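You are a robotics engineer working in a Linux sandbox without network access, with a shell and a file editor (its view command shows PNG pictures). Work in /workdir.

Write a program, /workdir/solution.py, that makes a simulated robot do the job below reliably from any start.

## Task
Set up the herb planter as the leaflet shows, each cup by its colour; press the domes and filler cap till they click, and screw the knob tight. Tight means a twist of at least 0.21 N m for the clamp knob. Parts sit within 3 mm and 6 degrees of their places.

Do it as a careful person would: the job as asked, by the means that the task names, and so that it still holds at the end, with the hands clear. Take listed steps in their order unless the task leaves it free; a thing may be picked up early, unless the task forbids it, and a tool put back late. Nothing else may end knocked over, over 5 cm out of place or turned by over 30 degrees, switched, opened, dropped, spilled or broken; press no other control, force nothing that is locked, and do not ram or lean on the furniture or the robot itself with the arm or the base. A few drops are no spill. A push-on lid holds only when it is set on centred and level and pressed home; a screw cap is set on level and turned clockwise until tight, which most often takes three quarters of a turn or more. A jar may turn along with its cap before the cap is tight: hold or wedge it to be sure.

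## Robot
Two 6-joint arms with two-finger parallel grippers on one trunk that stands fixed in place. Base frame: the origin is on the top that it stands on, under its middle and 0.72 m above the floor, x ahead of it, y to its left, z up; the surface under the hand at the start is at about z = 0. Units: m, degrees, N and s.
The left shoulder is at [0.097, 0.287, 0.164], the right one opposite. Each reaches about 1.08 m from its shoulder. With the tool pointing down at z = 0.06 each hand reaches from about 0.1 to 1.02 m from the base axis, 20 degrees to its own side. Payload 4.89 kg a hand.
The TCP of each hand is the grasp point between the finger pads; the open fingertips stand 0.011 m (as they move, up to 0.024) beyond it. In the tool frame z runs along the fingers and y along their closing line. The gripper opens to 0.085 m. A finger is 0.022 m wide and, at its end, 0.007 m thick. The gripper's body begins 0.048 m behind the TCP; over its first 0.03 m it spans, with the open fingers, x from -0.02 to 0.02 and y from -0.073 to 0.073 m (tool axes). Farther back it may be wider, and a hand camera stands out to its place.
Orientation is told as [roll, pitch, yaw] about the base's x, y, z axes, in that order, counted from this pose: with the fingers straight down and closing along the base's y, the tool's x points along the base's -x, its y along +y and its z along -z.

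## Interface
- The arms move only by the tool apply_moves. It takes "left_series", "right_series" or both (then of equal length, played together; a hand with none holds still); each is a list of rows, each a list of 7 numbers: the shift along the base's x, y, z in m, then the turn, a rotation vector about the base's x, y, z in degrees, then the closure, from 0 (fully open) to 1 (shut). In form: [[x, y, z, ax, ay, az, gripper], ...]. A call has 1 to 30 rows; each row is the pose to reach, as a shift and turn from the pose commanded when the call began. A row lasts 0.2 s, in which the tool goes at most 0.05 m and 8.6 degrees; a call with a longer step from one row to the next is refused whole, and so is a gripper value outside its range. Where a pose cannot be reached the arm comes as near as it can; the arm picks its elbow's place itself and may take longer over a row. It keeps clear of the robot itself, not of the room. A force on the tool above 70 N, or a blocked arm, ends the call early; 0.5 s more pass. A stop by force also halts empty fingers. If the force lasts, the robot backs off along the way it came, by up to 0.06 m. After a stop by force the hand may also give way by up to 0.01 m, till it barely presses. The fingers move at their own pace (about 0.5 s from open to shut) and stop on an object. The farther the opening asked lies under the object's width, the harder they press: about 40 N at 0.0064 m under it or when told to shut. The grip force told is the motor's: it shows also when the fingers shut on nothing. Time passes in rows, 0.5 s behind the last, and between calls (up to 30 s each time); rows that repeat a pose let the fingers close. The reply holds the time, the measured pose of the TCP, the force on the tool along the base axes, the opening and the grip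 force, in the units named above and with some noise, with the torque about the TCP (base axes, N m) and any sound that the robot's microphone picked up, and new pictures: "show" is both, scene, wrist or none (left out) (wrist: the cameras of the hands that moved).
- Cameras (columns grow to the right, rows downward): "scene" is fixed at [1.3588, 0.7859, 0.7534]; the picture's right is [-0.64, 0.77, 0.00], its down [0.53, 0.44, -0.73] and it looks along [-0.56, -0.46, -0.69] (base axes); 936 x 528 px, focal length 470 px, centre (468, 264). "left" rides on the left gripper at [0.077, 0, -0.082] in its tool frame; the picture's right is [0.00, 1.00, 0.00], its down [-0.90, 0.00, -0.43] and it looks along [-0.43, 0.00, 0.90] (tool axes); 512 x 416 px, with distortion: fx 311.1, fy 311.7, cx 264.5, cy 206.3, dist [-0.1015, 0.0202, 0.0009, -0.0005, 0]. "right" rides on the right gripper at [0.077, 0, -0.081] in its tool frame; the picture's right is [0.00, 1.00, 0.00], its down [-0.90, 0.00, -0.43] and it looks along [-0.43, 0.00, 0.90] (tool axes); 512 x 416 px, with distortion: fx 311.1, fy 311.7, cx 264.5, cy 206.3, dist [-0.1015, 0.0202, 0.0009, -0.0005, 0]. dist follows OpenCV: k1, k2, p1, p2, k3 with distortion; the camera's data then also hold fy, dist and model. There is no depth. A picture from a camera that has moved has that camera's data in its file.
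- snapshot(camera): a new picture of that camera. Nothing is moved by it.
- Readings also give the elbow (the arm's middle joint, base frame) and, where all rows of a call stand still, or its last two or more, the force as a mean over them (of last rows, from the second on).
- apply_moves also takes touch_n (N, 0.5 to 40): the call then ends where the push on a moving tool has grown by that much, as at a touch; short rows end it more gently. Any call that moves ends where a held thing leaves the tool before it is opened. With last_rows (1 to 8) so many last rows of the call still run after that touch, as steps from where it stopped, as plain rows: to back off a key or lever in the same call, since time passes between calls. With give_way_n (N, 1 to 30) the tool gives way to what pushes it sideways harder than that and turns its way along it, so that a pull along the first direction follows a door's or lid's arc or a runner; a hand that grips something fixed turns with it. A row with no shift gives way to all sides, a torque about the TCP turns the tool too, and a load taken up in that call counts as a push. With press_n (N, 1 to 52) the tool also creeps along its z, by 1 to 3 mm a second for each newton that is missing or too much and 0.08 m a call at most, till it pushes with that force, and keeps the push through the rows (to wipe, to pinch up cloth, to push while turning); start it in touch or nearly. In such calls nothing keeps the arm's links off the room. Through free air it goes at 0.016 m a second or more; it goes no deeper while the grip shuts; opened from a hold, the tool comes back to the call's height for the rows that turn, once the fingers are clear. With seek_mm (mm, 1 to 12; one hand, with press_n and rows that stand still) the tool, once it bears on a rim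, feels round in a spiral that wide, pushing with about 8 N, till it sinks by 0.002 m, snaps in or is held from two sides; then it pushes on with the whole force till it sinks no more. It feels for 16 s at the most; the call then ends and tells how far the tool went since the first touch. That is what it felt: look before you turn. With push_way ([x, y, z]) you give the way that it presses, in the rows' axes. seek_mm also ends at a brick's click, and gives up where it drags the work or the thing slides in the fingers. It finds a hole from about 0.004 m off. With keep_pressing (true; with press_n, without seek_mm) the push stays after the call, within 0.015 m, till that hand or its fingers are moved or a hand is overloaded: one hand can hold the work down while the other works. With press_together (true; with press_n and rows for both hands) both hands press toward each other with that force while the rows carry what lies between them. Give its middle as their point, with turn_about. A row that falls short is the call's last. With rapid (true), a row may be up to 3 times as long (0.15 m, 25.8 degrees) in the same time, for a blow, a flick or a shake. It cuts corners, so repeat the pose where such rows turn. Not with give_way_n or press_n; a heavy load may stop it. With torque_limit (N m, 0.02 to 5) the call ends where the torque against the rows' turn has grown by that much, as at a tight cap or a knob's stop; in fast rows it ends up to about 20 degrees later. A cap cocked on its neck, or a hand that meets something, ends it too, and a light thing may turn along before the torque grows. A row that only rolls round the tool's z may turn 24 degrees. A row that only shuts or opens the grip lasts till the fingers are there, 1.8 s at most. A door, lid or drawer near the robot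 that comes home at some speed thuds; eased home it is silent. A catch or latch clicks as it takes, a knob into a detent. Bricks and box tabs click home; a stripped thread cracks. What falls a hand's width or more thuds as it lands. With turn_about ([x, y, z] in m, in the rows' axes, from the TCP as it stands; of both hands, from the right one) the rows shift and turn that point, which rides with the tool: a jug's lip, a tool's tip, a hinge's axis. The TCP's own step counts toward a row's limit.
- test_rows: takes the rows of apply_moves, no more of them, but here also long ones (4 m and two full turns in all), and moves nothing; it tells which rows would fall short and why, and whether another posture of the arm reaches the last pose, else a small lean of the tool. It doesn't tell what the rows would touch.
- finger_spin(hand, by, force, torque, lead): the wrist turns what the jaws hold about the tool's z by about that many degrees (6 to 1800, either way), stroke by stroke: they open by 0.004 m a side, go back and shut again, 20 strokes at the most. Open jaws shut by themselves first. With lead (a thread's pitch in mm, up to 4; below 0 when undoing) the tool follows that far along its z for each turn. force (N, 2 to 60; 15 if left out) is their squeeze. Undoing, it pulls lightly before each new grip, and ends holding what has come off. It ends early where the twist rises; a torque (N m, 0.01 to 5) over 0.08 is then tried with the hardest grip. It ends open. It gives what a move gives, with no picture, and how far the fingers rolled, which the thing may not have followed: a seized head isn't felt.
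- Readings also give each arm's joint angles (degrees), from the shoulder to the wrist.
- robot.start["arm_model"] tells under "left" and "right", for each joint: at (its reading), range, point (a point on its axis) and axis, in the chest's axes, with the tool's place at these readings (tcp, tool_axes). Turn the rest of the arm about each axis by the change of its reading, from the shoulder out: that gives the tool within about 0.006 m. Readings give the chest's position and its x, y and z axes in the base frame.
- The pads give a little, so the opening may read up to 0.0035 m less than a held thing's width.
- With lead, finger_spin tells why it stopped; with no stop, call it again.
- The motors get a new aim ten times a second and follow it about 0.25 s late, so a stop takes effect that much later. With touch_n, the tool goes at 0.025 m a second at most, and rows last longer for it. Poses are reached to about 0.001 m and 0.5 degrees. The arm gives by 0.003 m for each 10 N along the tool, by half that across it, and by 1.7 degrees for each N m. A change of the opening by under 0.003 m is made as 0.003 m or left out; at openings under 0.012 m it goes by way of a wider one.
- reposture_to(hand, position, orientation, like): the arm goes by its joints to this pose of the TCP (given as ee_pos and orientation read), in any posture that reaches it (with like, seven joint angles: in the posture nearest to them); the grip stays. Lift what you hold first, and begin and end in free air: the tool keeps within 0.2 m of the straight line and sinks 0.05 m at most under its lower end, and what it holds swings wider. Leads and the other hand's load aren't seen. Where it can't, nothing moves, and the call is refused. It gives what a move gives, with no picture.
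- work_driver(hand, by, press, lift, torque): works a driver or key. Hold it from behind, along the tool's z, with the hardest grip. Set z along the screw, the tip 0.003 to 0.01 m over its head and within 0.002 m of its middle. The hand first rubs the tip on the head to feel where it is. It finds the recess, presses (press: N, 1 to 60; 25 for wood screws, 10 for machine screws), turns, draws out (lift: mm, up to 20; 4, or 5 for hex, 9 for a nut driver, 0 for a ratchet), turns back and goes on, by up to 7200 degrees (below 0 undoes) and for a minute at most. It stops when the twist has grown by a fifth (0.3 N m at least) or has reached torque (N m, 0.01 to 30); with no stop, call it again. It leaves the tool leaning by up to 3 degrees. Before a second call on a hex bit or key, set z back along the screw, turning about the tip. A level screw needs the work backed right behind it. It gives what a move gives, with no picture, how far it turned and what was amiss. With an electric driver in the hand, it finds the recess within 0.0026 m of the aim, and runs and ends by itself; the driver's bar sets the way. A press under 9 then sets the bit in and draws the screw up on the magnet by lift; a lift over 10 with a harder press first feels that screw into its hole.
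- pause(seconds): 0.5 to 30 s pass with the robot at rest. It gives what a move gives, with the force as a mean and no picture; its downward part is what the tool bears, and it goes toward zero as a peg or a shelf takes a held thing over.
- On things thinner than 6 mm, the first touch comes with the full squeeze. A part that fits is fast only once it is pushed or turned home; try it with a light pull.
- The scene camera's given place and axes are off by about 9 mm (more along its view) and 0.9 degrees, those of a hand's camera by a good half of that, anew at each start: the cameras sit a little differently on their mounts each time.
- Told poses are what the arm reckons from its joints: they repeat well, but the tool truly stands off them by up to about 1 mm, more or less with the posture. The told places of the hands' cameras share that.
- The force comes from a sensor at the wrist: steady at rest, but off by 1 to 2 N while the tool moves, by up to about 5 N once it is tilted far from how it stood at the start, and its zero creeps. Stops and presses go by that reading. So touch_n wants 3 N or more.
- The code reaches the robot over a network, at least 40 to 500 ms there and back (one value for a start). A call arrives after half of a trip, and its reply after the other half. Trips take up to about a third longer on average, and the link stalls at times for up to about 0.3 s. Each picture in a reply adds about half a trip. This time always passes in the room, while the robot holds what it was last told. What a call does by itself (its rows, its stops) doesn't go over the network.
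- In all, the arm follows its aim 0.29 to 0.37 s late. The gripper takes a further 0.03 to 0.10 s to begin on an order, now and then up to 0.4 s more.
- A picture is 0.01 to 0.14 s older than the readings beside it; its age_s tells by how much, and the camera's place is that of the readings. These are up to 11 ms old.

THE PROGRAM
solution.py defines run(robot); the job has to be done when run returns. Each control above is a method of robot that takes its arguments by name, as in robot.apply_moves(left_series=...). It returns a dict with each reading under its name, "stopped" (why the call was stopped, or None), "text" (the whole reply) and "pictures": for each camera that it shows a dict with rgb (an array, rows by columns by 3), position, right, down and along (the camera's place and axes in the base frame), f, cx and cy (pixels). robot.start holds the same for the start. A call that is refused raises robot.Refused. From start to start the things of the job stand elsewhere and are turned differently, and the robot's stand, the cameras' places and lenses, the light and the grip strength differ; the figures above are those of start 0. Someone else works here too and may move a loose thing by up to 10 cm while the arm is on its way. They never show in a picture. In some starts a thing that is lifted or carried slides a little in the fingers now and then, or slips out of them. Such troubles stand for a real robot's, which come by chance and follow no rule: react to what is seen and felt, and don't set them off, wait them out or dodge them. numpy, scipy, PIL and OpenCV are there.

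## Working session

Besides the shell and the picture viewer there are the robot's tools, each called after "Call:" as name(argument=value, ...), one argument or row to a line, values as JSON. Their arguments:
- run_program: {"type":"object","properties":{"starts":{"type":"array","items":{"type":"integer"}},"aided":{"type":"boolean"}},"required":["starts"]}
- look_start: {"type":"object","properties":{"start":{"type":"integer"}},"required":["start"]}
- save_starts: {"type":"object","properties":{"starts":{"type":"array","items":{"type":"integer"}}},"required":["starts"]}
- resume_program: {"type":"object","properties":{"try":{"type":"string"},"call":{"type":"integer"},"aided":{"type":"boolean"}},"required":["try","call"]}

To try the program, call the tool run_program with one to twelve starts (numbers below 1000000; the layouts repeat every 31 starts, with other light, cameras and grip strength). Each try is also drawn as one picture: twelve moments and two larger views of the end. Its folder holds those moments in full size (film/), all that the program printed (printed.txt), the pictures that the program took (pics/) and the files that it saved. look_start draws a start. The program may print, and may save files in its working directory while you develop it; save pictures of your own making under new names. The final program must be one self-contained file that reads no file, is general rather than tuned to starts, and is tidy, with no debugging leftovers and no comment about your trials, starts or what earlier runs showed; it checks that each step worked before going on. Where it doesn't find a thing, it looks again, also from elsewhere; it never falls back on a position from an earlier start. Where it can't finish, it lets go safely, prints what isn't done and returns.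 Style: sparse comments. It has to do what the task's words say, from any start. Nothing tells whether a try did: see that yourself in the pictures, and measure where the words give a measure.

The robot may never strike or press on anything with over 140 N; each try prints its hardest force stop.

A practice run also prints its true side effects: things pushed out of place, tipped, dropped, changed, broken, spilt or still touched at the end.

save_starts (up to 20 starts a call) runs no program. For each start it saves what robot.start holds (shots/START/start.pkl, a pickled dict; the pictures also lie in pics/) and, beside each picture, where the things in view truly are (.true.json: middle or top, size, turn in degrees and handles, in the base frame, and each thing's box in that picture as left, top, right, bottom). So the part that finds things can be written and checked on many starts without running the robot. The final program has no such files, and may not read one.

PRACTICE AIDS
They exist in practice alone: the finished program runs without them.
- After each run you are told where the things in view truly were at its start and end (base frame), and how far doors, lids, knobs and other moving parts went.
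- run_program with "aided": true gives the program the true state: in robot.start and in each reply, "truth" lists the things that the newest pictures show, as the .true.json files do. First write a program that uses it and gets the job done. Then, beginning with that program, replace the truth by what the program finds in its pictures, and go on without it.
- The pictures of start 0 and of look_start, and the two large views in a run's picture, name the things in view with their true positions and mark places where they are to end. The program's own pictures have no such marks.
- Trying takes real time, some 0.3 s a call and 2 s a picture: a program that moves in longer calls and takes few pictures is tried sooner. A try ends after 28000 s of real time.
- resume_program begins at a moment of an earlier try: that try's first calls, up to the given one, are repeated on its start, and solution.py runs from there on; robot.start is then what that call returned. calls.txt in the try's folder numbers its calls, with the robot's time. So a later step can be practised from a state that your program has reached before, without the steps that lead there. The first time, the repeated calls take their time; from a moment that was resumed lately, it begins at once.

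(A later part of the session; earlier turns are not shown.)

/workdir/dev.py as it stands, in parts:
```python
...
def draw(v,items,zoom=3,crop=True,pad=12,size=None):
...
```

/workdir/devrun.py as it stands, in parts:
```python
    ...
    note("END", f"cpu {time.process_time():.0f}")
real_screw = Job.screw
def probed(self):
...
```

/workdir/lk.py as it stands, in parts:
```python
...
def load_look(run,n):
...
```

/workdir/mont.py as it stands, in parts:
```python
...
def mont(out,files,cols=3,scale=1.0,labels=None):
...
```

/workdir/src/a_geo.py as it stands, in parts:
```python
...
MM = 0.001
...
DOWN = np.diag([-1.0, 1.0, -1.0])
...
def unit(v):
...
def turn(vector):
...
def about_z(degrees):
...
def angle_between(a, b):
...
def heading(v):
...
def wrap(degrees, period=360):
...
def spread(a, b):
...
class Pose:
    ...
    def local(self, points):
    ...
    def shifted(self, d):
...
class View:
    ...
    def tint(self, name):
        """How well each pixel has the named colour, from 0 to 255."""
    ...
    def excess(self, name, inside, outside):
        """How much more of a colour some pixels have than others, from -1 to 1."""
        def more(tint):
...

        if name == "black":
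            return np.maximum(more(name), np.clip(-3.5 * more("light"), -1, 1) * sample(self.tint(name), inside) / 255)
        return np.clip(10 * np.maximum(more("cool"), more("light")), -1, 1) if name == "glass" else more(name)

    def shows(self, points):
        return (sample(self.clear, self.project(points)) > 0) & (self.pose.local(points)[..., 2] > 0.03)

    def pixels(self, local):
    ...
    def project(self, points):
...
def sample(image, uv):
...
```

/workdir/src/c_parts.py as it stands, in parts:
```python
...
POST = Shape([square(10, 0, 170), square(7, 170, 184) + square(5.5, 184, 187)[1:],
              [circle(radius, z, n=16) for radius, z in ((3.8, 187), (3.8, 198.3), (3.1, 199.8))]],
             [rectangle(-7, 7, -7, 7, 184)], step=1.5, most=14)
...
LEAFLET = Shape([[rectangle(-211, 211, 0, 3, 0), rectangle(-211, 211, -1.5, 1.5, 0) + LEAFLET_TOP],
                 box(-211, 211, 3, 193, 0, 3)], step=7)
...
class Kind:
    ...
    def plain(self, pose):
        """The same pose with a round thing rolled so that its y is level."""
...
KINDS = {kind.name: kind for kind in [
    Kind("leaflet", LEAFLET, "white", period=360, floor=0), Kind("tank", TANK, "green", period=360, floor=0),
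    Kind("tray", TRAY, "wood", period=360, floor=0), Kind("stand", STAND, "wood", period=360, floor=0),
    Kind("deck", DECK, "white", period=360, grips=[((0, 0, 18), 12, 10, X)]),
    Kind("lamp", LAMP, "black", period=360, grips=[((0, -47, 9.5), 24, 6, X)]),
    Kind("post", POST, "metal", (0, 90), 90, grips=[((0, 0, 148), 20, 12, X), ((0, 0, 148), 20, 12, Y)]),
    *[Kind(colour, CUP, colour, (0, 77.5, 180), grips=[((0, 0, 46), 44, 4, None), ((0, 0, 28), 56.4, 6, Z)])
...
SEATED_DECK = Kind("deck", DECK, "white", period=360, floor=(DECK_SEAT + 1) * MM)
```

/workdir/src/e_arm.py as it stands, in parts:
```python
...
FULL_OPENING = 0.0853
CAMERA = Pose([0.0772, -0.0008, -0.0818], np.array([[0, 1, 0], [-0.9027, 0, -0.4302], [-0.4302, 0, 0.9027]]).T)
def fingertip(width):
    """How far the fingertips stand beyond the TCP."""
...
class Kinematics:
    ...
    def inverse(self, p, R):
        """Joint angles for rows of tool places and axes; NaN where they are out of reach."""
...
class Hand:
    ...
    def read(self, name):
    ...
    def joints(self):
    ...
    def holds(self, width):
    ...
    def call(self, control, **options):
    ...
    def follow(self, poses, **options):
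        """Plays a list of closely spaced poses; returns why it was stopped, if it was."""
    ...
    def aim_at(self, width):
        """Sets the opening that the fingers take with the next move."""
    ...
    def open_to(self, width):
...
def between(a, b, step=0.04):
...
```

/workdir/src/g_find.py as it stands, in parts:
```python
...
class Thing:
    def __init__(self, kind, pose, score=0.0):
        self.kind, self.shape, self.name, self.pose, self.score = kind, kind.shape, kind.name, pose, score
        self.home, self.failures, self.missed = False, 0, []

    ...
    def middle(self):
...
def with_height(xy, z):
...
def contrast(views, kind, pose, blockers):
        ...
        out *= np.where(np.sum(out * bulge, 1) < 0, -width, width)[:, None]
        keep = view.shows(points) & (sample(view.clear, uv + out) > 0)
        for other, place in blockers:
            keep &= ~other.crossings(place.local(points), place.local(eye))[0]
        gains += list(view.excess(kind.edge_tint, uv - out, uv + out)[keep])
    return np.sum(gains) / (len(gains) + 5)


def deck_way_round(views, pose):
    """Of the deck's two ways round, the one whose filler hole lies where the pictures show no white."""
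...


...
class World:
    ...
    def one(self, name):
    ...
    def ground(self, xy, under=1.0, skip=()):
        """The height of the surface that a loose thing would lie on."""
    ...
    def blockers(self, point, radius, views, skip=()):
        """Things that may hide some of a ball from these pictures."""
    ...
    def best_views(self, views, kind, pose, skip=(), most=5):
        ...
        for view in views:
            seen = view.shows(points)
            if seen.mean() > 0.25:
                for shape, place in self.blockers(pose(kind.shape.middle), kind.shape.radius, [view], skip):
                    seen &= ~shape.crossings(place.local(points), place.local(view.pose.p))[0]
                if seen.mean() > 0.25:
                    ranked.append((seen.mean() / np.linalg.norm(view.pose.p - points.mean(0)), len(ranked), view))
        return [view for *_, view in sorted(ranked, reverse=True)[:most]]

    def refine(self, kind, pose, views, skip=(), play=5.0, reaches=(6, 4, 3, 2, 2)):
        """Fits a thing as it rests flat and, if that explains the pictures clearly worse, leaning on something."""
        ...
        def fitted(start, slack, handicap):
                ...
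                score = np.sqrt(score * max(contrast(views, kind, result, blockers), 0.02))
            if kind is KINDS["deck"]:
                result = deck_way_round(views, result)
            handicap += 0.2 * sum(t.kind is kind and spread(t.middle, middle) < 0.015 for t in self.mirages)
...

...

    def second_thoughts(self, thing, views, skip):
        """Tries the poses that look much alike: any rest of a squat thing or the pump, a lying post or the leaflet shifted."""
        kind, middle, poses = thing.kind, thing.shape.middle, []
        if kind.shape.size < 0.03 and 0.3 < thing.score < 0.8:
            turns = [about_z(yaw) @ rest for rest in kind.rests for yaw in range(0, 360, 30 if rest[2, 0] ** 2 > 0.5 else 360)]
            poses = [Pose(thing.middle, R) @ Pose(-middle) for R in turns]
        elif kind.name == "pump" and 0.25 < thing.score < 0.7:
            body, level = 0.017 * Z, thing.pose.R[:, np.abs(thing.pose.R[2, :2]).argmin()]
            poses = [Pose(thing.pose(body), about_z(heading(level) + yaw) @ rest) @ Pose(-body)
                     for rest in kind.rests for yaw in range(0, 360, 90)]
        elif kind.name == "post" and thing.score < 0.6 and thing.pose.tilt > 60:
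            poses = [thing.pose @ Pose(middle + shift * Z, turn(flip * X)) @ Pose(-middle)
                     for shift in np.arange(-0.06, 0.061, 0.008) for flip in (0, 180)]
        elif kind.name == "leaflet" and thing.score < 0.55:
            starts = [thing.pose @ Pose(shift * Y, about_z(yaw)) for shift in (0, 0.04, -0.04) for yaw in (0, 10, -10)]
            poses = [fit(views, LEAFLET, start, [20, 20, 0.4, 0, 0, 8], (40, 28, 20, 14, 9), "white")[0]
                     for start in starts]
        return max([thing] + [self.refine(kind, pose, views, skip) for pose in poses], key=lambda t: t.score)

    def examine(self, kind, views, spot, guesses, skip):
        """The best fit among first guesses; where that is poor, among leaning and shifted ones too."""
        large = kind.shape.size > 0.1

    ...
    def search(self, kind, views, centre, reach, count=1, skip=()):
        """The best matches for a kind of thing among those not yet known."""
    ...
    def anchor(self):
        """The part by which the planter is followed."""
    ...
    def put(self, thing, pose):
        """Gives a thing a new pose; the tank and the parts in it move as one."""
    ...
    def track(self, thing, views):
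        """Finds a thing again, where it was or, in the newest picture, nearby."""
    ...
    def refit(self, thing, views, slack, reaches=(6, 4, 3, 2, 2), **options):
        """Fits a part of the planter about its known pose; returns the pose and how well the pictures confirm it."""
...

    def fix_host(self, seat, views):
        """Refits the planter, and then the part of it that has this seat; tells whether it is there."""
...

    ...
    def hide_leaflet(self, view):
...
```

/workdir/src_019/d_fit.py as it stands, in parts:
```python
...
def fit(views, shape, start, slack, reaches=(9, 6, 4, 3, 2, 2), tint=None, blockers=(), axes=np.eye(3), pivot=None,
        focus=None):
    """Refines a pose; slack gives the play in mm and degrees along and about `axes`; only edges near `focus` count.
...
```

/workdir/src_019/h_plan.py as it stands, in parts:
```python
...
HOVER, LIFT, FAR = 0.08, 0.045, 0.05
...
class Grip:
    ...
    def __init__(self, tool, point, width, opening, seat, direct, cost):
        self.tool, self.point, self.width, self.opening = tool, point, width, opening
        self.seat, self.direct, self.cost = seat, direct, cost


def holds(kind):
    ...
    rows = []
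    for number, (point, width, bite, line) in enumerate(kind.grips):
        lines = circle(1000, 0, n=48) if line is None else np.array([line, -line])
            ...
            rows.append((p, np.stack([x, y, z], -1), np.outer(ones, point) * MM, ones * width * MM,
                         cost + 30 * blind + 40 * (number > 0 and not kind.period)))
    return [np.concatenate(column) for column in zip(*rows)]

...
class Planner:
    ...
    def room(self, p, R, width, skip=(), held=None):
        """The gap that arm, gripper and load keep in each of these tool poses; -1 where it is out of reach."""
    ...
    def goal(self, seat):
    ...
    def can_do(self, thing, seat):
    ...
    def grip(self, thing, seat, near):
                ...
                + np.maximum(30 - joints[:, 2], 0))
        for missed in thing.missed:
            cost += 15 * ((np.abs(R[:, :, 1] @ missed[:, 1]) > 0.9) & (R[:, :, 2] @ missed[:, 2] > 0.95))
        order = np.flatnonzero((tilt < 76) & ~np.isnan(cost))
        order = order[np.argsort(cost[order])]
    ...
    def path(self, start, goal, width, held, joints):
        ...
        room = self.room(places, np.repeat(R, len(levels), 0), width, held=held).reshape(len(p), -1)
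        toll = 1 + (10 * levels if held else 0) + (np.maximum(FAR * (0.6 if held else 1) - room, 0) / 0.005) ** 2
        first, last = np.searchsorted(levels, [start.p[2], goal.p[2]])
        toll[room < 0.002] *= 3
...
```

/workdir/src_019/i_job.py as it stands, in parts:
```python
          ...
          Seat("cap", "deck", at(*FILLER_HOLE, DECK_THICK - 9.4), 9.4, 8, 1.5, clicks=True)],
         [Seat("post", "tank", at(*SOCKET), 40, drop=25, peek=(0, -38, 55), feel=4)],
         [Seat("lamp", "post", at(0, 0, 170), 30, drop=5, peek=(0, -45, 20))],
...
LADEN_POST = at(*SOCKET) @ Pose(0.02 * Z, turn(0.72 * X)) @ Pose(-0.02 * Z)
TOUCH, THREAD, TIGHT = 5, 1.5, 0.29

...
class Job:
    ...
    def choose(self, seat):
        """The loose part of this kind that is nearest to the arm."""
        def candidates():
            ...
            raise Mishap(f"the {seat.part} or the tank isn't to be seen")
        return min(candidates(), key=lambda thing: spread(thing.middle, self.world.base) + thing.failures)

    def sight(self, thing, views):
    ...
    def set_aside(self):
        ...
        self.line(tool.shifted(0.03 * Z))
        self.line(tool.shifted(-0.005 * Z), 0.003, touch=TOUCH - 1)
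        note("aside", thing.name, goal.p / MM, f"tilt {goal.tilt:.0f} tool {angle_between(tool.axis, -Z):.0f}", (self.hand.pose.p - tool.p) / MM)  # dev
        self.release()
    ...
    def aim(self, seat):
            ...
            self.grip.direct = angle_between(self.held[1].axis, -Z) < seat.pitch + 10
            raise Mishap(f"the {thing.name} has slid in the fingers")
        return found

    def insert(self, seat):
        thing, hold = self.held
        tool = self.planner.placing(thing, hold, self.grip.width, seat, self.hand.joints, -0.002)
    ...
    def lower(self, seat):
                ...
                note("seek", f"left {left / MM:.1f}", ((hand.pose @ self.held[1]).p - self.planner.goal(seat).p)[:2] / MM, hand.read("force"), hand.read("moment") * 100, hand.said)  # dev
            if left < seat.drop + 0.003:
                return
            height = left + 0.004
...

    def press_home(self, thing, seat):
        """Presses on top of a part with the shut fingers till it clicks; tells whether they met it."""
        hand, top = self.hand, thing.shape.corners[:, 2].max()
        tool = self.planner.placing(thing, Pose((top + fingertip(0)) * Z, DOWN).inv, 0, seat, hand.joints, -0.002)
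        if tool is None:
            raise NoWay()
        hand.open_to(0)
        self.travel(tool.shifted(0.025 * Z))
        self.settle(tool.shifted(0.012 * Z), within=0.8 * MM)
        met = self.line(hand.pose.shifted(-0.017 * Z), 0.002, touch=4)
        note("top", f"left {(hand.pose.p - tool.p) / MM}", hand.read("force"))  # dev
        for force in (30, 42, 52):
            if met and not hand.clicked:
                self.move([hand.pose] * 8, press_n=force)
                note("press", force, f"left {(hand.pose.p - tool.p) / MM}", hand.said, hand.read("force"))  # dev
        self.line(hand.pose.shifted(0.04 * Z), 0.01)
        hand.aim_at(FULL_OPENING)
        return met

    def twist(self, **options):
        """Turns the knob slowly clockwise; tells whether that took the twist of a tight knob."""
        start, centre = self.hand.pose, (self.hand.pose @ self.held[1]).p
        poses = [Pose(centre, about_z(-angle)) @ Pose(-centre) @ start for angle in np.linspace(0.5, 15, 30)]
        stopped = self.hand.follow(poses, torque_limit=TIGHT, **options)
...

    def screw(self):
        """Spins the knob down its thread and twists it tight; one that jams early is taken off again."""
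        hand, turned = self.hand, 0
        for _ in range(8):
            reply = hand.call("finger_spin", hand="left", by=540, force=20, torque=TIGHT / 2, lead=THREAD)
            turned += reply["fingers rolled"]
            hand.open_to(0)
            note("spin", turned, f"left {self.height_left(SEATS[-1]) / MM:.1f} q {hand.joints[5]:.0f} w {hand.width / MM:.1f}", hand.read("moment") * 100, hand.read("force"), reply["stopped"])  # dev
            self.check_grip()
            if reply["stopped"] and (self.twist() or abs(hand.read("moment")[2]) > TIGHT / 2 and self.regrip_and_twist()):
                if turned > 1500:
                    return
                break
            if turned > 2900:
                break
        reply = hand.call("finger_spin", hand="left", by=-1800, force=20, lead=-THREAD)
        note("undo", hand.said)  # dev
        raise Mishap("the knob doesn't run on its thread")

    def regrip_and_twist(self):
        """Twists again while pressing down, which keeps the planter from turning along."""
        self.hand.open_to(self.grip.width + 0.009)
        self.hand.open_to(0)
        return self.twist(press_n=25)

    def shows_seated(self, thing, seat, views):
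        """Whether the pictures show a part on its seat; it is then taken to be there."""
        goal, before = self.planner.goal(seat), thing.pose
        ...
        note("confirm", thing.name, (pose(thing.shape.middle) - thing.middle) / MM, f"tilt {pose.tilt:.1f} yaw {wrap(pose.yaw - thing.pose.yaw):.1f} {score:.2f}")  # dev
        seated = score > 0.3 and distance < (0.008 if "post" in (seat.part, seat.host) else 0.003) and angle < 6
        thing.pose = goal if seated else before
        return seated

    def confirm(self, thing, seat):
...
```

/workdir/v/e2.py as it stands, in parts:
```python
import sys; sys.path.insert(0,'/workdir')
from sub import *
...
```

```bash
cd /workdir && cat > v/e3.py <<'EOF'
import sys; sys.path.insert(0,'/workdir')
from sub import *
sub('g','self.home, self.failures, self.missed = False, 0, []','self.home, self.perched, self.failures, self.missed = False, False, 0, []')
swap('g','fix_host','''
    def fix_planter(self, views):
        """Refits the planter, which may have been nudged; tells whether it is there."""
        for part in dict.fromkeys([self.anchor(), self.one("tank")]):
            fits = []
            for play, reaches in ((1.5, (3,)), (1.5, (9, 6, 4, 3)), (6, (20, 14, 9, 6, 4, 3))):
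                if play < 6 or max(score for _, score in fits) < 0.55:
                    fits.append(self.refit(part, views, [play, play, 0.6, 0, 0, play / 1.5], (*reaches, 2, 2)))
            pose, score = max(fits, key=lambda f: f[1])
            note("anchor", part.name, (pose.p - part.pose.p) / MM, f"{wrap(pose.yaw - part.pose.yaw):.2f} {score:.2f}")  # dev
            if score > 0.42:
                self.put(part, Pose([*pose.p[:2], part.pose.p[2]], pose.R))
                return True
        return False

    def fix_host(self, seat, views):
        """Refits the planter, and then the part of it that has this seat; tells whether it is there."""
        host, found = self.one(seat.host), self.fix_planter(views)
        if host is self.anchor():
            return found
        mouth = (host.pose @ seat.place)(seat.depth * Z)
        if host.name == "post":
            pose, own = max((self.refit(host, views, [0.4, 0.4, 0.2, 1, 1, 2], (reach, 6, 4, 3, 2, 2), focus=mouth,
                                        pivot=host.pose(0.02 * Z)) for reach in (6, 11, 18)), key=lambda f: f[1])
        else:
            pose, own = self.refit(host, views, [0.8, 0.8, 0.1, 0, 0, 0], (7, 5, 3, 2, 2),
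                                   focus=mouth if host.name == "tank" else None)
        note("host", host.name, ((pose @ seat.place)(seat.depth * Z) - mouth) / MM, f"{wrap(pose.yaw - host.pose.yaw):.2f} {own:.2f}")  # dev
        if own > 0.35:
            host.pose = pose
        return found or own > 0.5
''')
sub('h','''        for missed in thing.missed:
            cost += 15 * ((np.abs(R[:, :, 1] @ missed[:, 1]) > 0.9) & (R[:, :, 2] @ missed[:, 2] > 0.95))
''','''        cost += 15 * sum((np.abs(R[:, :, 1] @ missed[:, 1]) > 0.9) & (R[:, :, 2] @ missed[:, 2] > 0.95)
                         for missed in thing.missed) ** 3
''')
sub('h','''        toll = 1 + (10 * levels if held else 0) + (np.maximum(FAR * (0.6 if held else 1) - room, 0) / 0.005) ** 2
''','''        wanted = np.clip(held[0].shape.corners[:, 2].max() / 4 + 0.02, 0.03, FAR) if held else FAR
        toll = 1 + (10 * levels if held else 0) + (np.maximum(wanted - room, 0) / 0.005) ** 2
''')
sub('i','drop=25, peek=(0, -38, 55)','drop=25, peek=(34, -34, 55)')
sub('i','''        """The loose part of this kind that is nearest to the arm."""''','''        """The loose part of this kind that lies at the seat or else nearest to the arm."""''')
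sub('i','''        return min(candidates(), key=lambda thing: spread(thing.middle, self.world.base) + thing.failures)
''','''        goal = self.planner.goal(seat)
        return min(candidates(), key=lambda thing: (spread(thing.middle, goal.p) > 0.04,
                                                    spread(thing.middle, self.world.base) + thing.failures))
''')
swap('i','pick','''
    def approach(self, thing, seat):
        """Brings the hand over a thing, which is seen from two sides on the way; returns how to grip it."""
        hand, planner = self.hand, self.planner
        grip = planner.grip(thing, seat, hand.joints)
        hand.aim_at(FULL_OPENING)
        if grip and thing.perched:
            self.travel(grip.hover)
            thing.perched = grip.direct = False
            return grip
        hint = (hand.arm.inverse(grip.hover.p, grip.hover.R)[0], [grip.hover(CAMERA.p)]) if grip else ()
        self.go_to_see(thing.middle, 0.3, (), *hint)
        views = self.sight(thing, [])
        self.check_large(views, thing.middle, 0.2)
        for _ in range(4):
            if not planner.can_do(thing, seat):
                raise NoWay()
            grip = planner.grip(thing, seat, hand.joints)
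            if len(views) > 1 and len(between(hand.pose, grip.hover, 0.0075)) < 5:
                return grip
            hand.aim_at(max(grip.opening, 0.06))
            self.travel(grip.hover)
            views = self.sight(thing, views)
        raise Mishap(f"the {thing.name} can't be made out")

    def pick(self, thing, seat):
        hand, grip = self.hand, self.approach(thing, seat)
        hand.aim_at(grip.opening)
        self.settle(grip.hover, within=0.8 * MM)
        if self.line(grip.tool, 0.01, touch=TOUCH) and np.linalg.norm(hand.pose.p - grip.tool.p) > 0.004:
            self.line(grip.hover, 0.012)
            thing.missed.append(grip.tool.R)
            self.check_around(thing.middle)
            raise Mishap(f"something is in the way of the {thing.name}")
        if np.linalg.norm(hand.pose.p - grip.tool.p) > 0.0012:
            self.line(grip.tool, rest=1, touch=TOUCH)
        hand.open_to(grip.width - 0.004 if thing.shape.clear else 0)
        note("grip", thing.name, f"tilt {angle_between(grip.tool.axis, -Z):.0f} direct {grip.direct} w {hand.width / MM:.1f}/{grip.width / MM:.1f}", (hand.pose.p - grip.tool.p) / MM, hand.read("force"), hand.read("gripper_force"))  # dev
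        if not (hand.holds(grip.width) and -0.006 < hand.width - grip.width < 0.002):
            thing.missed.append(grip.tool.R)
            if not hand.holds(0.004) and thing.score < 0.6:
                self.world.mirages.append(Thing(thing.kind, thing.pose))
                thing.score = 0
            raise Mishap(f"the {thing.name} isn't gripped well")
        slid = hand.pose.local(grip.tool.p) * [1, 0, 1]
        self.grip, self.held = grip, (thing, Pose(slid) @ grip.tool.inv @ thing.kind.plain(thing.pose))
        thing.missed.clear()
        high = thing.name == "post" and self.planner.room(hand.pose.p + 2 * LIFT * Z, hand.pose.R, grip.width, [thing]) > 0
        if self.lift((1 + high) * LIFT * Z):
            raise Mishap(f"the {thing.name} is stuck")
''')
sub('h','''        self.seat, self.direct, self.cost = seat, direct, cost
''','''        self.seat, self.direct, self.cost, self.hover = seat, direct, cost, tool @ Pose(-HOVER * Z)
''')
sub('i','''        self.line(tool.shifted(-0.005 * Z), 0.003, touch=TOUCH - 1)
''','''        self.line(tool.shifted(-tool.p[2] * Z), 0.003, touch=TOUCH - 1)
''')
sub('i','''            raise Mishap(f"the {thing.name} has slid in the fingers")
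''','''            raise Mishap(f"the {thing.name} has slid in the fingers")
        if thing.score < 0.3 and not thing.shape.clear and thing.failures < 3:
            self.grip.direct = False
            raise Mishap(f"the {thing.name} can't be made out in the fingers")
''')
sub('i','''            if left < seat.drop + 0.003:
''','''            if left < seat.drop + 0.003 or hand.clicked or self.held[0].shape.clear:
''')
swap('i','press_home','''
    def press_home(self, thing, seat):
        """Presses on top of a part with the shut fingers till it clicks; one that sits too high isn't forced."""
        hand, top = self.hand, thing.shape.corners[:, 2].max()
        tool = self.planner.placing(thing, Pose((top + fingertip(0)) * Z, DOWN).inv, 0, seat, hand.joints, -0.002)
        if tool is None:
            raise NoWay()
        hand.open_to(0)
        self.travel(tool.shifted(0.035 * Z))
        self.settle(tool.shifted(0.028 * Z), within=0.8 * MM)
        met = self.line(hand.pose.shifted(-0.033 * Z), 0.002, touch=4)
        high = hand.pose.p[2] - tool.p[2]
        note("top", f"left {(hand.pose.p - tool.p) / MM}", hand.read("force"))  # dev
        for force in (30, 42, 52):
            if met and high < 0.0045 and not hand.clicked:
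                self.move([hand.pose] * 8, press_n=force)
                note("press", force, f"left {(hand.pose.p - tool.p) / MM}", hand.said, hand.read("force"))  # dev
        self.line(hand.pose.shifted(0.04 * Z), 0.01)
        hand.aim_at(FULL_OPENING)
        if not hand.clicked:
            thing.pose, thing.perched, thing.score = thing.pose.shifted(max(high, 0) * Z), met, float(met)
            raise Mishap(f"the {thing.name} doesn't click")
''')
swap('i','confirm','''
    def see_seated(self, thing, seat):
        views = [self.picture()]
        if not self.shows_seated(thing, seat, views):
            self.hand.aim_at(FULL_OPENING)
            views = self.look_round(thing.middle, 0.26, 2)
            self.world.fix_host(seat, views)
            if not self.shows_seated(thing, seat, views):
                thing.score *= self.world.track(thing, views)
                raise Mishap(f"the {thing.name} isn't on its seat")

    def confirm(self, thing, seat):
        """Checks that a part has stayed on its seat, and presses it home if it has to click."""
        if not (thing.shape.clear or seat.clicks and self.hand.clicked):
            self.see_seated(thing, seat)
        thing.pose = self.planner.goal(seat)
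        if seat.clicks and not self.hand.clicked:
            self.press_home(thing, seat)
        thing.home = True
        if thing.name == "deck":
            thing.kind = SEATED_DECK
        if thing.name == "lamp":  # Its weight tips the post to the end of its play.
            self.world.one("post").pose = self.world.one("tank").pose @ LADEN_POST
            thing.pose = self.planner.goal(seat)
''')
sub('i','''        seated = score > 0.3 and distance < (0.008 if "post" in (seat.part, seat.host) else 0.003) and angle < 6
        thing.pose = goal if seated else before
        return seated
''','''        thing.pose, needed = before, 0.3 if thing.name in ("pellet", "lamp") or len(views) > 1 else 0.45
        return score > needed and distance < (0.008 if "post" in (seat.part, seat.host) else 0.003) and angle < 6
''')
EOF
python v/e3.py; grep -h -E "spin|twist|probe " runs/019_start20[0-4]/log.txt | cut -c1-220 | head -50
```

```text
939 1614s spin 540.0 left 8.7 q -123 w 28.9 [  1. -10.  -1.] [-0.9  0.2 -1.5] None
941 1656s spin 1080.0 left 7.0 q -123 w 28.9 [ 3. -4. -1.] [ 0.1 -0.4 -1.2] None
943 1697s spin 1620.0 left 5.3 q -124 w 29.2 [ 8. -8. -1.] [-0.3 -0.6 -1.6] None
945 1737s spin 2160.0 left 3.3 q -124 w 29.2 [ 8. -8. -1.] [ 0.  -0.5 -1.2] None
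947 1760s spin 2168.0 left 3.5 q 24 w 29.2 [14. -2.  0.] [-0.3 -1.1 -1.6] the twist at the wrist rose to the torque asked for
948 1762s twist {} -2.2 [ 4. -6. 11.] [-0.8  0.2 -1.4] stopped in row 6 (left hand): the torque grew by the amount asked; the commanded pose is now the measured one
950 1765s probe [(-0.1, 0.18), (-0.6, 0.29)]
507 1056s spin 540.0 left 5.2 q -28 w 30.0 [10. -7.  0.] [-0.4 -0.6  0.6] None
509 1097s spin 1080.0 left 2.8 q -29 w 29.6 [12. -9.  0.] [-0.6 -1.2  0.1] None
511 1139s spin 1620.0 left 2.0 q -29 w 29.6 [ 9. -4. -2.] [-0.4 -0.8 -0.1] None
513 1181s spin 2160.0 left 0.8 q -28 w 29.6 [12. -3. -2.] [-0.4 -0.9  0. ] None
515 1194s spin 2161.0 left 0.7 q -35 w 29.3 [15. -5.  0.] [-0.3 -1.1  0.4] the twist at the wrist rose to the torque asked for
516 1200s twist {} -5.0 [ 7. -8. 15.] [-1.4 -0.8 -0.4] stopped in row 13 (left hand): the torque grew by the amount asked; the commanded pose is now the measured one
520 1206s probe [(-0.3, 0.2), (-0.9, 0.27), (-1.6, 0.27), (-2.1, 0.28)]
563 1138s spin 540.0 left 6.9 q -16 w 30.0 [-1. 13. -1.] [ 1.1 -0.1  1.8] None
565 1180s spin 1080.0 left 5.8 q -16 w 30.0 [ 2. 19. -1.] [ 1.3 -0.2  1.4] None
567 1221s spin 1620.0 left 3.5 q -16 w 29.6 [ 0. 12. -1.] [ 0.9 -0.1  2.2] None
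569 1262s spin 2160.0 left 2.5 q -16 w 29.6 [-4. 11.  3.] [-0.1  0.6  1.6] None
571 1276s spin 2161.0 left 2.5 q -26 w 29.3 [1. 7. 0.] [ 0.6 -0.1  1.8] the twist at the wrist rose to the torque asked for
572 1283s twist {} -6.8 [ 0. 15. 13.] [ 0.2 -0.2  1.5] stopped in row 16 (left hand): the torque grew by the amount asked; the commanded pose is now the measured one
575 1287s probe [(-0.4, 0.23), (-1.0, 0.27), (-1.6, 0.32)]
526 1070s spin 540.0 left 5.4 q 3 w 29.1 [-13.   2.   0.] [ 0.2  0.5 -0.1] None
528 1111s spin 1080.0 left 3.8 q 4 w 29.1 [-12.  -9.  -1.] [-0.3  0.4  0.2] None
530 1155s spin 1620.0 left 2.0 q 4 w 29.1 [-3. -6. -1.] [ 0.2 -0.1 -0.4] None
532 1198s spin 2160.0 left 1.3 q 6 w 29.1 [-11.  -2.  -1.] [0.  0.5 0.2] None
534 1211s spin 2161.0 left 1.5 q -1 w 29.1 [-7. -1. -1.] [0.2 0.  0.3] the twist at the wrist rose to the torque asked for
535 1214s twist {} -2.6 [-10.  -5.  15.] [-1.3  1.1  0.2] stopped in row 7 (left hand): the torque grew by the amount asked; the commanded pose is now the measured one
538 1218s probe [(-0.5, 0.24), (-1.0, 0.26), (-1.5, 0.31)]
```

```bash
cd /workdir && cat > v/e4.py <<'EOF'
import sys; sys.path.insert(0,'/workdir')
from sub import *
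swap('i','twist','''
    def twist(self, zero, **options):
        """Turns the knob clockwise in small steps till it is tight; returns the largest twist that was felt."""
        hand, twists = self.hand, [0]
        while max(twists) < TIGHT and len(twists) < 25 and sum(twists) < 10 * TIGHT:
            hand.follow([hand.pose.turned(-0.7 * Z, hand.pose(self.held[1].p))] * 3, **options)
            twists.append(hand.read("moment")[2] - zero)
        note("twist", options, np.array(twists) * 100, hand.read("force"), hand.said)  # dev
        return max(twists)
''')
swap('i','screw','''
    def screw(self):
        """Spins the knob down its thread and twists it tight; one that jams early is taken off again."""
        hand, turned, twist = self.hand, 0, 0
        for _ in range(9):
            reply = hand.call("finger_spin", hand="left", by=540, force=20, torque=0.145, lead=THREAD)
            turned, zero = turned + reply["fingers rolled"], hand.read("moment")[2]
            hand.open_to(0)
            note("spin", turned, f"left {self.height_left(SEATS[-1]) / MM:.1f} q {hand.joints[5]:.0f} w {hand.width / MM:.1f}", hand.read("moment") * 100, hand.read("force"), reply["stopped"])  # dev
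            self.check_grip()
            twist = self.twist(zero) if reply["stopped"] else 0
            if TIGHT / 2 < twist < TIGHT:  # Pressing down keeps the planter from turning along.
                twist = max(twist, self.twist(zero, press_n=25))
            if twist > TIGHT_ENOUGH or turned > 3500:
                break
        if twist < TIGHT_ENOUGH or turned < 1500:
            self.unscrew()
            raise Mishap("the knob doesn't run on its thread")

    def unscrew(self):
        for _ in range(2):
            reply = self.hand.call("finger_spin", hand="left", by=-1500, force=20, torque=2 * TIGHT, lead=-THREAD)
            note("undo", self.hand.said, self.hand.width, self.hand.read("gripper_force"), f"left {self.height_left(SEATS[-1]) / MM:.1f}")  # dev
            if reply["stopped"]:
                break
        self.hand.open_to(0)
''')
swap('i','regrip_and_twist','')
sub('i','TOUCH, THREAD, TIGHT = 5, 1.5, 0.29','TOUCH, THREAD, TIGHT, TIGHT_ENOUGH = 5, 1.5, 0.265, 0.235')
s=open('devrun.py').read(); s=s[:s.index('real_screw = Job.screw')]; open('devrun.py','w').write(s)
EOF
python v/e4.py; python lk.py 1 3 019_start202:676,680,683,686,697:none 014_start5:999:none; ls runs/014_start5/looks | tr '\n' ' '; grep -n "post" runs/014_start5/log.txt | cut -c1-150 | tail -30
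```

```text
004.pkl 006.pkl 008.pkl 010.pkl 012.pkl 014.pkl 016.pkl 018.pkl 020.pkl 022.pkl 024.pkl 026.pkl 028.pkl 030.pkl 032.pkl 034.pkl 040.pkl 043.pkl 049.pkl 051.pkl 053.pkl 059.pkl 062.pkl 069.pkl 071.pkl 073.pkl 079.pkl 085.pkl 087.pkl 093.pkl 099.pkl 101.pkl 107.pkl 110.pkl 118.pkl 126.pkl 128.pkl 134.pkl 137.pkl 179.pkl 182.pkl 226.pkl 229.pkl 272.pkl 278.pkl 280.pkl 287.pkl 290.pkl 296.pkl 298.pkl 300.pkl 302.pkl 305.pkl 307.pkl 309.pkl 311.pkl 313.pkl 320.pkl 322.pkl 324.pkl 326.pkl 328.pkl 331.pkl 333.pkl 335.pkl 337.pkl 339.pkl 136:287 471s hold post [-1.1 -0.6  0. ] [ 0.2 -0.4 -0. ] 0.55
137:287 471s hold post [ 2.6 -1.2  1. ] [ 0.4  1.1 -0. ] 0.42
140:290 473s hold post [ 1.3 -0.2  0. ] [ 0.   0.5 -0. ] 0.29
141:290 473s hold post [1.4 0.5 0.4] [-0.2  0.   0. ] 0.29
142:290 473s hold post [1.4 0.5 0.4] [-0.2  0.   0. ] 0.29
143:290 473s hold search post [ 151.5   -1.  -165. ] [ 0.1 99.9 -0.3] 0.53
145:290 473s MISHAP Mishap the post has slid in the fingers
147:292 482s MISHAP Mishap the post slipped out
148:300 492s look_for post [(array([ 0.3, -0.4,  0.1]), np.float64(0.6515418208085477))]
149:302 503s track post 0.08 [(array([-196.3,  -12.5,   -0. ]), 0, 0.29)]
150:302 503s MISHAP Mishap the post is gone
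151:309 511s look_for post [(array([ 0.3, -0.1,  0. ]), np.float64(0.44739246574586444))]
152:311 519s track post 0.27 [(array([-139.4,  -37.3,   -9.5]), 90, 0.7)]
153:311 519s sight post [-139.4  -37.3   -9.5] tilt 90 score 0.70
154:313 524s sight post [ 0.8 -0.6  0.2] tilt 90 score 0.62
155:316 531s grip post tilt 0 direct False w 0.0/20.0 [-0.4  0.1 -0.1] [ 0.7 -0.1 -0.3] 28.0
156:316 531s MISHAP Mishap the post isn't gripped well
157:320 536s track post -0.02 [(array([  0.3, -92.8,  -0.2]), 90, 0.64)]
158:320 536s sight post [  0.3 -92.8  -0.2] tilt 90 score 0.64
159:322 540s sight post [0.1 0.1 0. ] tilt 90 score 0.65
160:324 542s sight post [-0.  -0.1  0. ] tilt 90 score 0.65
161:326 543s sight post [-0.  -0.1 -0. ] tilt 90 score 0.63
162:328 544s sight post [-0.1 -0.2  0. ] tilt 90 score 0.63
163:328 544s MISHAP Mishap the post can't be made out
164:331 547s sight post [-0.5 -0.   1.8] tilt 91 score 0.61
165:333 549s sight post [-0.1 -0.2 -3.5] tilt 90 score 0.57
166:335 550s sight post [0.1 0.3 4.2] tilt 91 score 0.61
167:337 552s sight post [-0.1 -0.3 -4.2] tilt 90 score 0.58
168:339 553s sight post [0.2 0.3 3.9] tilt 92 score 0.62
169:339 553s MISHAP Mishap the post can't be made out
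```

View /workdir/v/m.png

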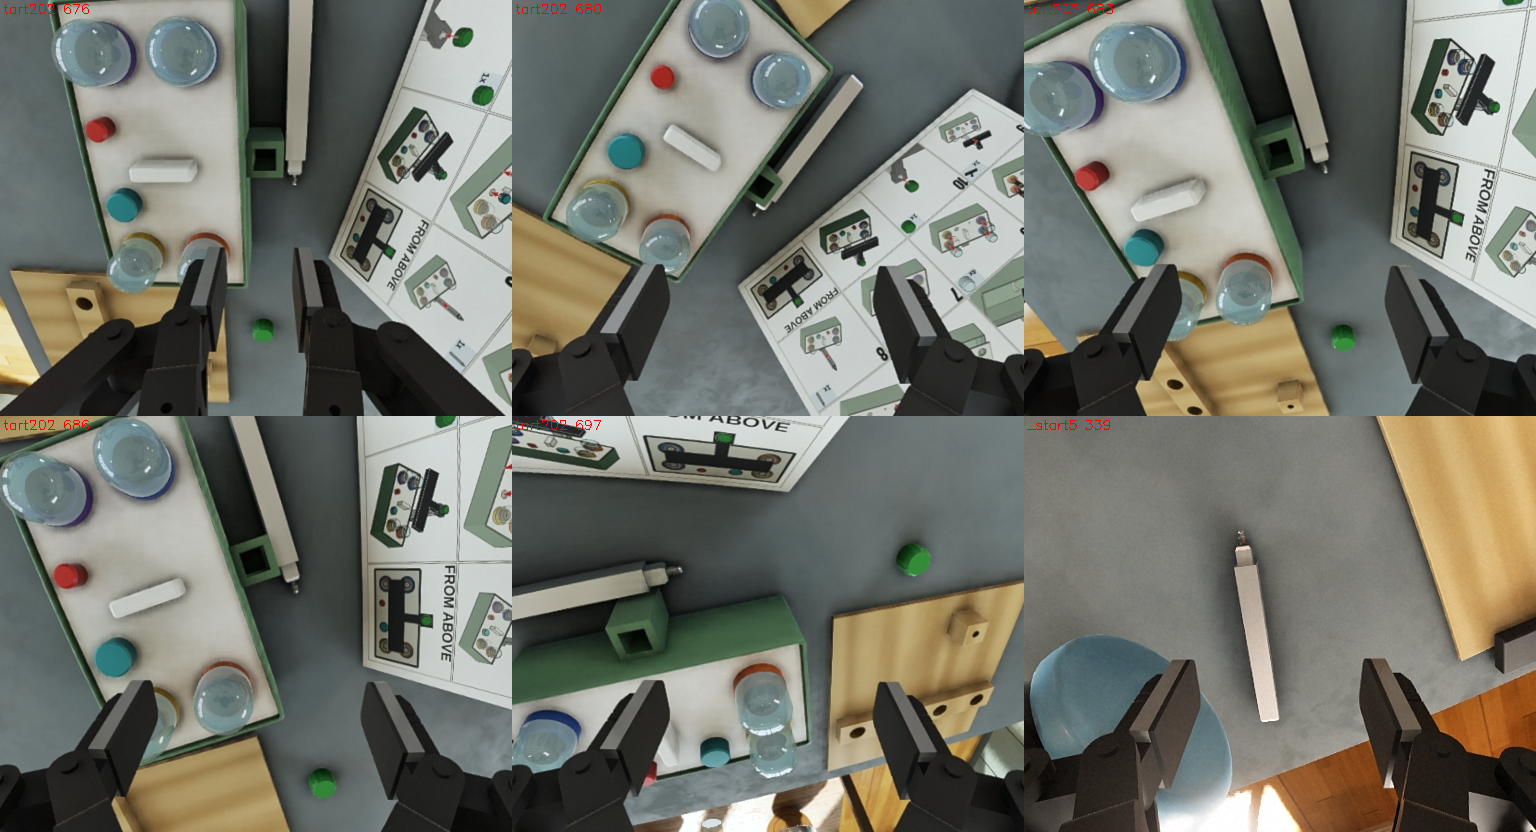

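```bash
cd /workdir && cat > v/e5.py <<'EOF'
import sys; sys.path.insert(0,'/workdir')
from sub import *
sub('a','''        if name == "black":
            return np.maximum(more(name), np.clip(-3.5 * more("light"), -1, 1) * sample(self.tint(name), inside) / 255)
''','''        if name in ("black", "metal"):
            shade = np.clip((-3.5 if name == "black" else 10) * more("light"), -1, 1)
            return np.maximum(more(name), shade * sample(self.tint(name), inside) / 255)
''')
sub('g','''def deck_way_round(views, pose):''','''def stripe(views, pose, blockers):
    """How clearly the upper face of a lying post shows as a bright bar."""
    line = pose(np.outer(np.arange(0.006, 0.17, 0.008), Z)) + 0.01 * Z
    side, gains = 0.016 * unit(np.cross(pose.axis, Z)), []
    for view in views:
        sides = [view.excess("metal", view.project(line), view.project(line + way)) for way in (side, -side)]
        gains += list(np.minimum(*sides)[view.shows(line, blockers)])
    return np.sum(gains) / (len(gains) + 3)


def deck_way_round(views, pose):''')
sub('a','''    def shows(self, points):
        return (sample(self.clear, self.project(points)) > 0) & (self.pose.local(points)[..., 2] > 0.03)
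''','''    def shows(self, points, blockers=()):
        seen = (sample(self.clear, self.project(points)) > 0) & (self.pose.local(points)[..., 2] > 0.03)
        for shape, place in blockers:
            seen &= ~shape.crossings(place.local(points), place.local(self.pose.p))[0]
        return seen
''')
sub('g','''        keep = view.shows(points) & (sample(view.clear, uv + out) > 0)
        for other, place in blockers:
            keep &= ~other.crossings(place.local(points), place.local(eye))[0]
''','''        keep = view.shows(points, blockers) & (sample(view.clear, uv + out) > 0)
''')
sub('g','''            seen = view.shows(points)
            if seen.mean() > 0.25:
                for shape, place in self.blockers(pose(kind.shape.middle), kind.shape.radius, [view], skip):
                    seen &= ~shape.crossings(place.local(points), place.local(view.pose.p))[0]
                if seen.mean() > 0.25:
                    ranked.append((seen.mean() / np.linalg.norm(view.pose.p - points.mean(0)), len(ranked), view))
''','''            if view.shows(points).mean() > 0.25:
                seen = view.shows(points, self.blockers(pose(kind.shape.middle), kind.shape.radius, [view], skip))
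                if seen.mean() > 0.25:
                    ranked.append((seen.mean() / np.linalg.norm(view.pose.p - points.mean(0)), len(ranked), view))
''')
sub('d','''    keep = view.shows(points)
''','''    keep = view.shows(points, blockers)
''')
sub('d','''    for other, place in blockers:
        keep &= ~other.crossings(place.local(points), place.local(eye))[0]
''','')
sub('g','''            if kind is KINDS["deck"]:
                result = deck_way_round''','''            elif result.tilt > 45:
                score = np.sqrt(score * max(stripe(views, result, blockers), 0.02))
            if kind is KINDS["deck"]:
                result = deck_way_round''')
EOF
python v/e5.py; cat > v/t92.py <<'EOF'
exec(open('lk.py').read().split("if __name__")[0])
import time
np.set_printoptions(precision=0,suppress=True)
ims=[];lab=[]
cases=[('019_start202',g,[.41,.40]) for g in ([676],[678,680],[683],[686],[697],[688],[691],[694],[676,680,683])]+[('014_start5',g,None) for g in ([296,298,300],[305,307,309],[311],[313],[320],[322,324],[339])]
for run,g,c in cases:
    L=[load_look(run,n) for n in g]; W=L[0][1]; vs=[l[0] for l in L]
    old=W.one('post'); c=c or (old.middle[:2] if old else L[0][2].p[:2]); W.things=[t for t in W.things if t.name!='post']
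    for v in vs: W.hide_leaflet(v)
    t0=time.time(); f=W.search(KINDS['post'],vs,np.r_[c,0],.3)
    print(run,g,[(t.middle/MM,round(t.pose.tilt),round(heading(t.pose.axis)),round(float(t.score),2)) for t in f],f'{time.time()-t0:.0f}s')
    ims.append(draw(vs[-1],[(POST,t.pose) for t in f],zoom=.75,crop=False)); lab.append(str(g))
mont('v/m.png',ims,4,1,lab)
EOF
python v/t92.py
```

```text
019_start202 [676] [(array([464., 442.,  10.]), 90, 46, 0.76)] 5s
019_start202 [678, 680] [(array([464., 442.,  10.]), 90, 46, 0.84)] 17s
019_start202 [683] [(array([499., 448.,  98.]), 4, -139, 0.33)] 6s
019_start202 [686] [(array([464., 442.,  10.]), 90, 46, 0.75)] 8s
019_start202 [697] [(array([463., 441.,  10.]), 90, 46, 0.72)] 10s
019_start202 [688] [(array([675., 493.,  80.]), 90, 133, 0.42)] 7s
019_start202 [691] [(array([636., 522.,  97.]), 58, -45, 0.39)] 4s
019_start202 [694] [(array([616., 525., 177.]), 0, -135, 0.31)] 5s
019_start202 [676, 680, 683] [(array([464., 442.,  10.]), 90, 46, 0.84)] 17s
014_start5 [296, 298, 300] [(array([ 184., -147.,   10.]), 90, 120, 0.58)] 14s
014_start5 [305, 307, 309] [(array([ 330., -126.,   18.]), 90, 137, 0.54)] 11s
014_start5 [311] [(array([ 198., -172.,   10.]), 90, -60, 0.53)] 8s
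014_start5 [313] [(array([296., -90.,  18.]), 90, 139, 0.34)] 6s
014_start5 [320] [(array([ 184., -239.,   10.]), 90, 117, 0.59)] 9s
014_start5 [322, 324] [(array([ 184., -239.,   10.]), 90, 117, 0.6)] 12s
014_start5 [339] [(array([ 184., -239.,   10.]), 90, 117, 0.51)] 11s
```

View /workdir/v/m.png

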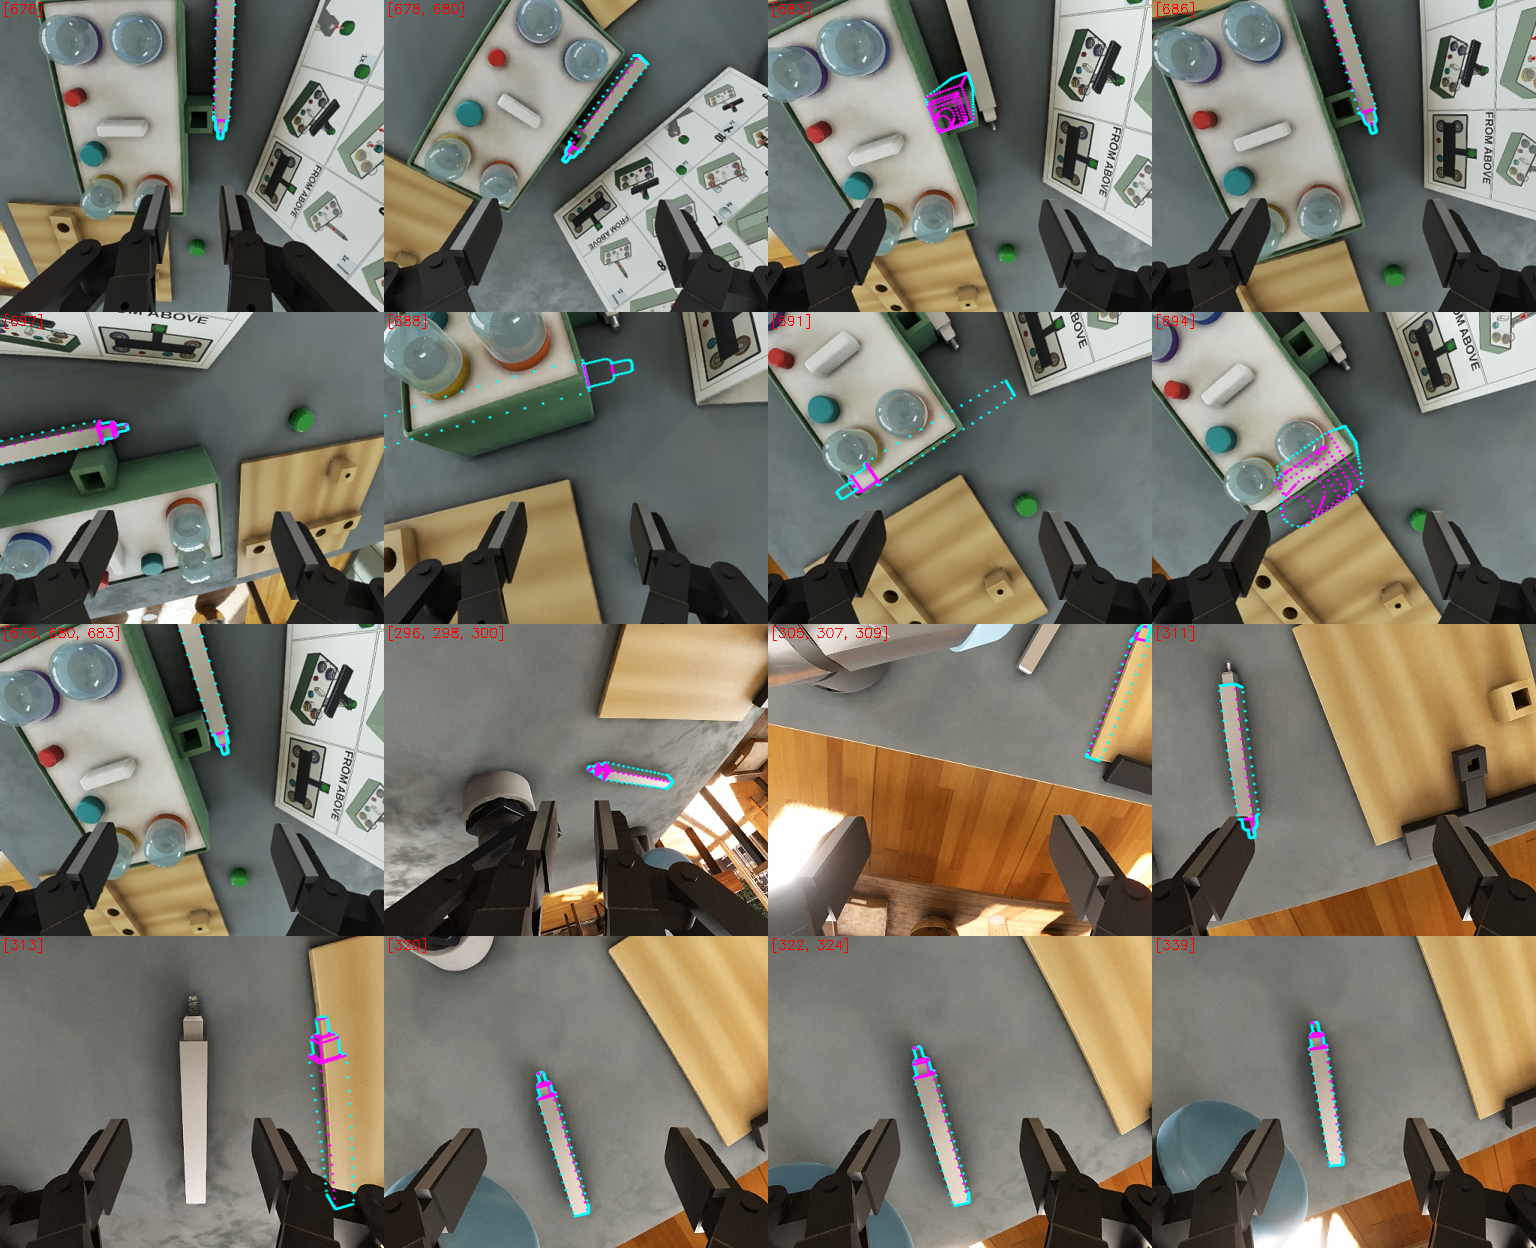

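```bash
cd /workdir && cat > v/e6.py <<'EOF'
import sys; sys.path.insert(0,'/workdir')
from sub import *
sub('g','''                score = np.sqrt(score * max(stripe(views, result, blockers), 0.02))
''','''                score *= 0.3 + 0.85 * max(stripe(views, result, blockers), 0)
''')
swap('g','second_thoughts','''
    def second_thoughts(self, thing, views, skip):
        """Where a fit is middling, tries the poses that look much alike."""
        kind, middle, poses = thing.kind, thing.shape.middle, []
        if kind.shape.size < 0.03 and 0.3 < thing.score < 0.8:
            poses = [Pose(thing.middle, about_z(yaw) @ rest) @ Pose(-middle)
                     for rest in kind.rests for yaw in range(0, 360, 30 if rest[2, 0] ** 2 > 0.5 else 360)]
        elif kind.name == "pump" and 0.25 < thing.score < 0.7:
            body, level = 0.017 * Z, thing.pose.R[:, np.abs(thing.pose.R[2, :2]).argmin()]
            poses = [Pose(thing.pose(body), about_z(heading(level) + yaw) @ rest) @ Pose(-body)
                     for rest in kind.rests for yaw in range(0, 360, 90)]
        elif kind.name == "post" and 0.25 < thing.score < 0.7 and thing.pose.tilt > 60:
            poses = [thing.pose @ Pose(middle + shift * Z, turn(flip * X)) @ Pose(-middle)
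                     for shift in np.arange(-0.06, 0.061, 0.008) for flip in (0, 180)]
            poses += [Pose(with_height(foot[:2], self.ground(foot[:2], skip=skip)), about_z(yaw))
                      for foot in thing.pose(np.outer([0, 0.008, 0.016, 0.17, 0.18, 0.19], Z)) for yaw in (0, 30, 60)]
        elif kind.name == "leaflet" and thing.score < 0.55:
            starts = [thing.pose @ Pose(shift * Y, about_z(yaw)) for shift in (0, 0.04, -0.04) for yaw in (0, 10, -10)]
            poses = [fit(views, LEAFLET, start, [20, 20, 0.4, 0, 0, 8], (40, 28, 20, 14, 9), "white")[0]
                     for start in starts]
        return max([thing] + [self.refine(kind, pose, views, skip) for pose in poses], key=lambda t: t.score)
''')
sub('c','''grips=[((0, 0, 148), 20, 12, X), ((0, 0, 148), 20, 12, Y)]),''','''grips=[((0, 0, z), 20, 12, line) for z in (148, 90) for line in (X, Y)]),''')
sub('h','''                         cost + 30 * blind + 40 * (number > 0 and not kind.period)))''','''                         cost + 30 * blind + 40 * (point != kind.grips[0][0])))''')
sub('h','for number, (point, width, bite, line) in enumerate(kind.grips):','for point, width, bite, line in kind.grips:')
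EOF
python v/e6.py; python v/t92.py
```

```text
019_start202 [676] [(array([490., 426., 100.]), 0, 61, 0.3)] 3s
019_start202 [678, 680] [(array([473., 434., 100.]), 0, -145, 0.39)] 5s
019_start202 [683] [(array([499., 448.,  98.]), 4, -139, 0.33)] 2s
019_start202 [686] [(array([530., 457., 100.]), 0, 70, 0.46)] 2s
019_start202 [697] [] 3s
019_start202 [688] [] 2s
019_start202 [691] [(array([590., 527., 173.]), 17, -143, 0.3)] 4s
019_start202 [694] [(array([616., 525., 177.]), 0, -135, 0.31)] 3s
019_start202 [676, 680, 683] [(array([525., 431., 183.]), 5, -164, 0.34)] 6s
014_start5 [296, 298, 300] [(array([ 271., -292.,  100.]), 0, -123, 0.52)] 3s
014_start5 [305, 307, 309] [(array([ 330., -126.,   18.]), 90, 137, 0.42)] 5s
014_start5 [311] [(array([ 346., -116.,  108.]), 2, 56, 0.25)] 2s
014_start5 [313] [] 2s
014_start5 [320] [(array([ 184., -239.,   10.]), 90, 117, 0.52)] 3s
014_start5 [322, 324] [] 4s
014_start5 [339] [] 3s
```

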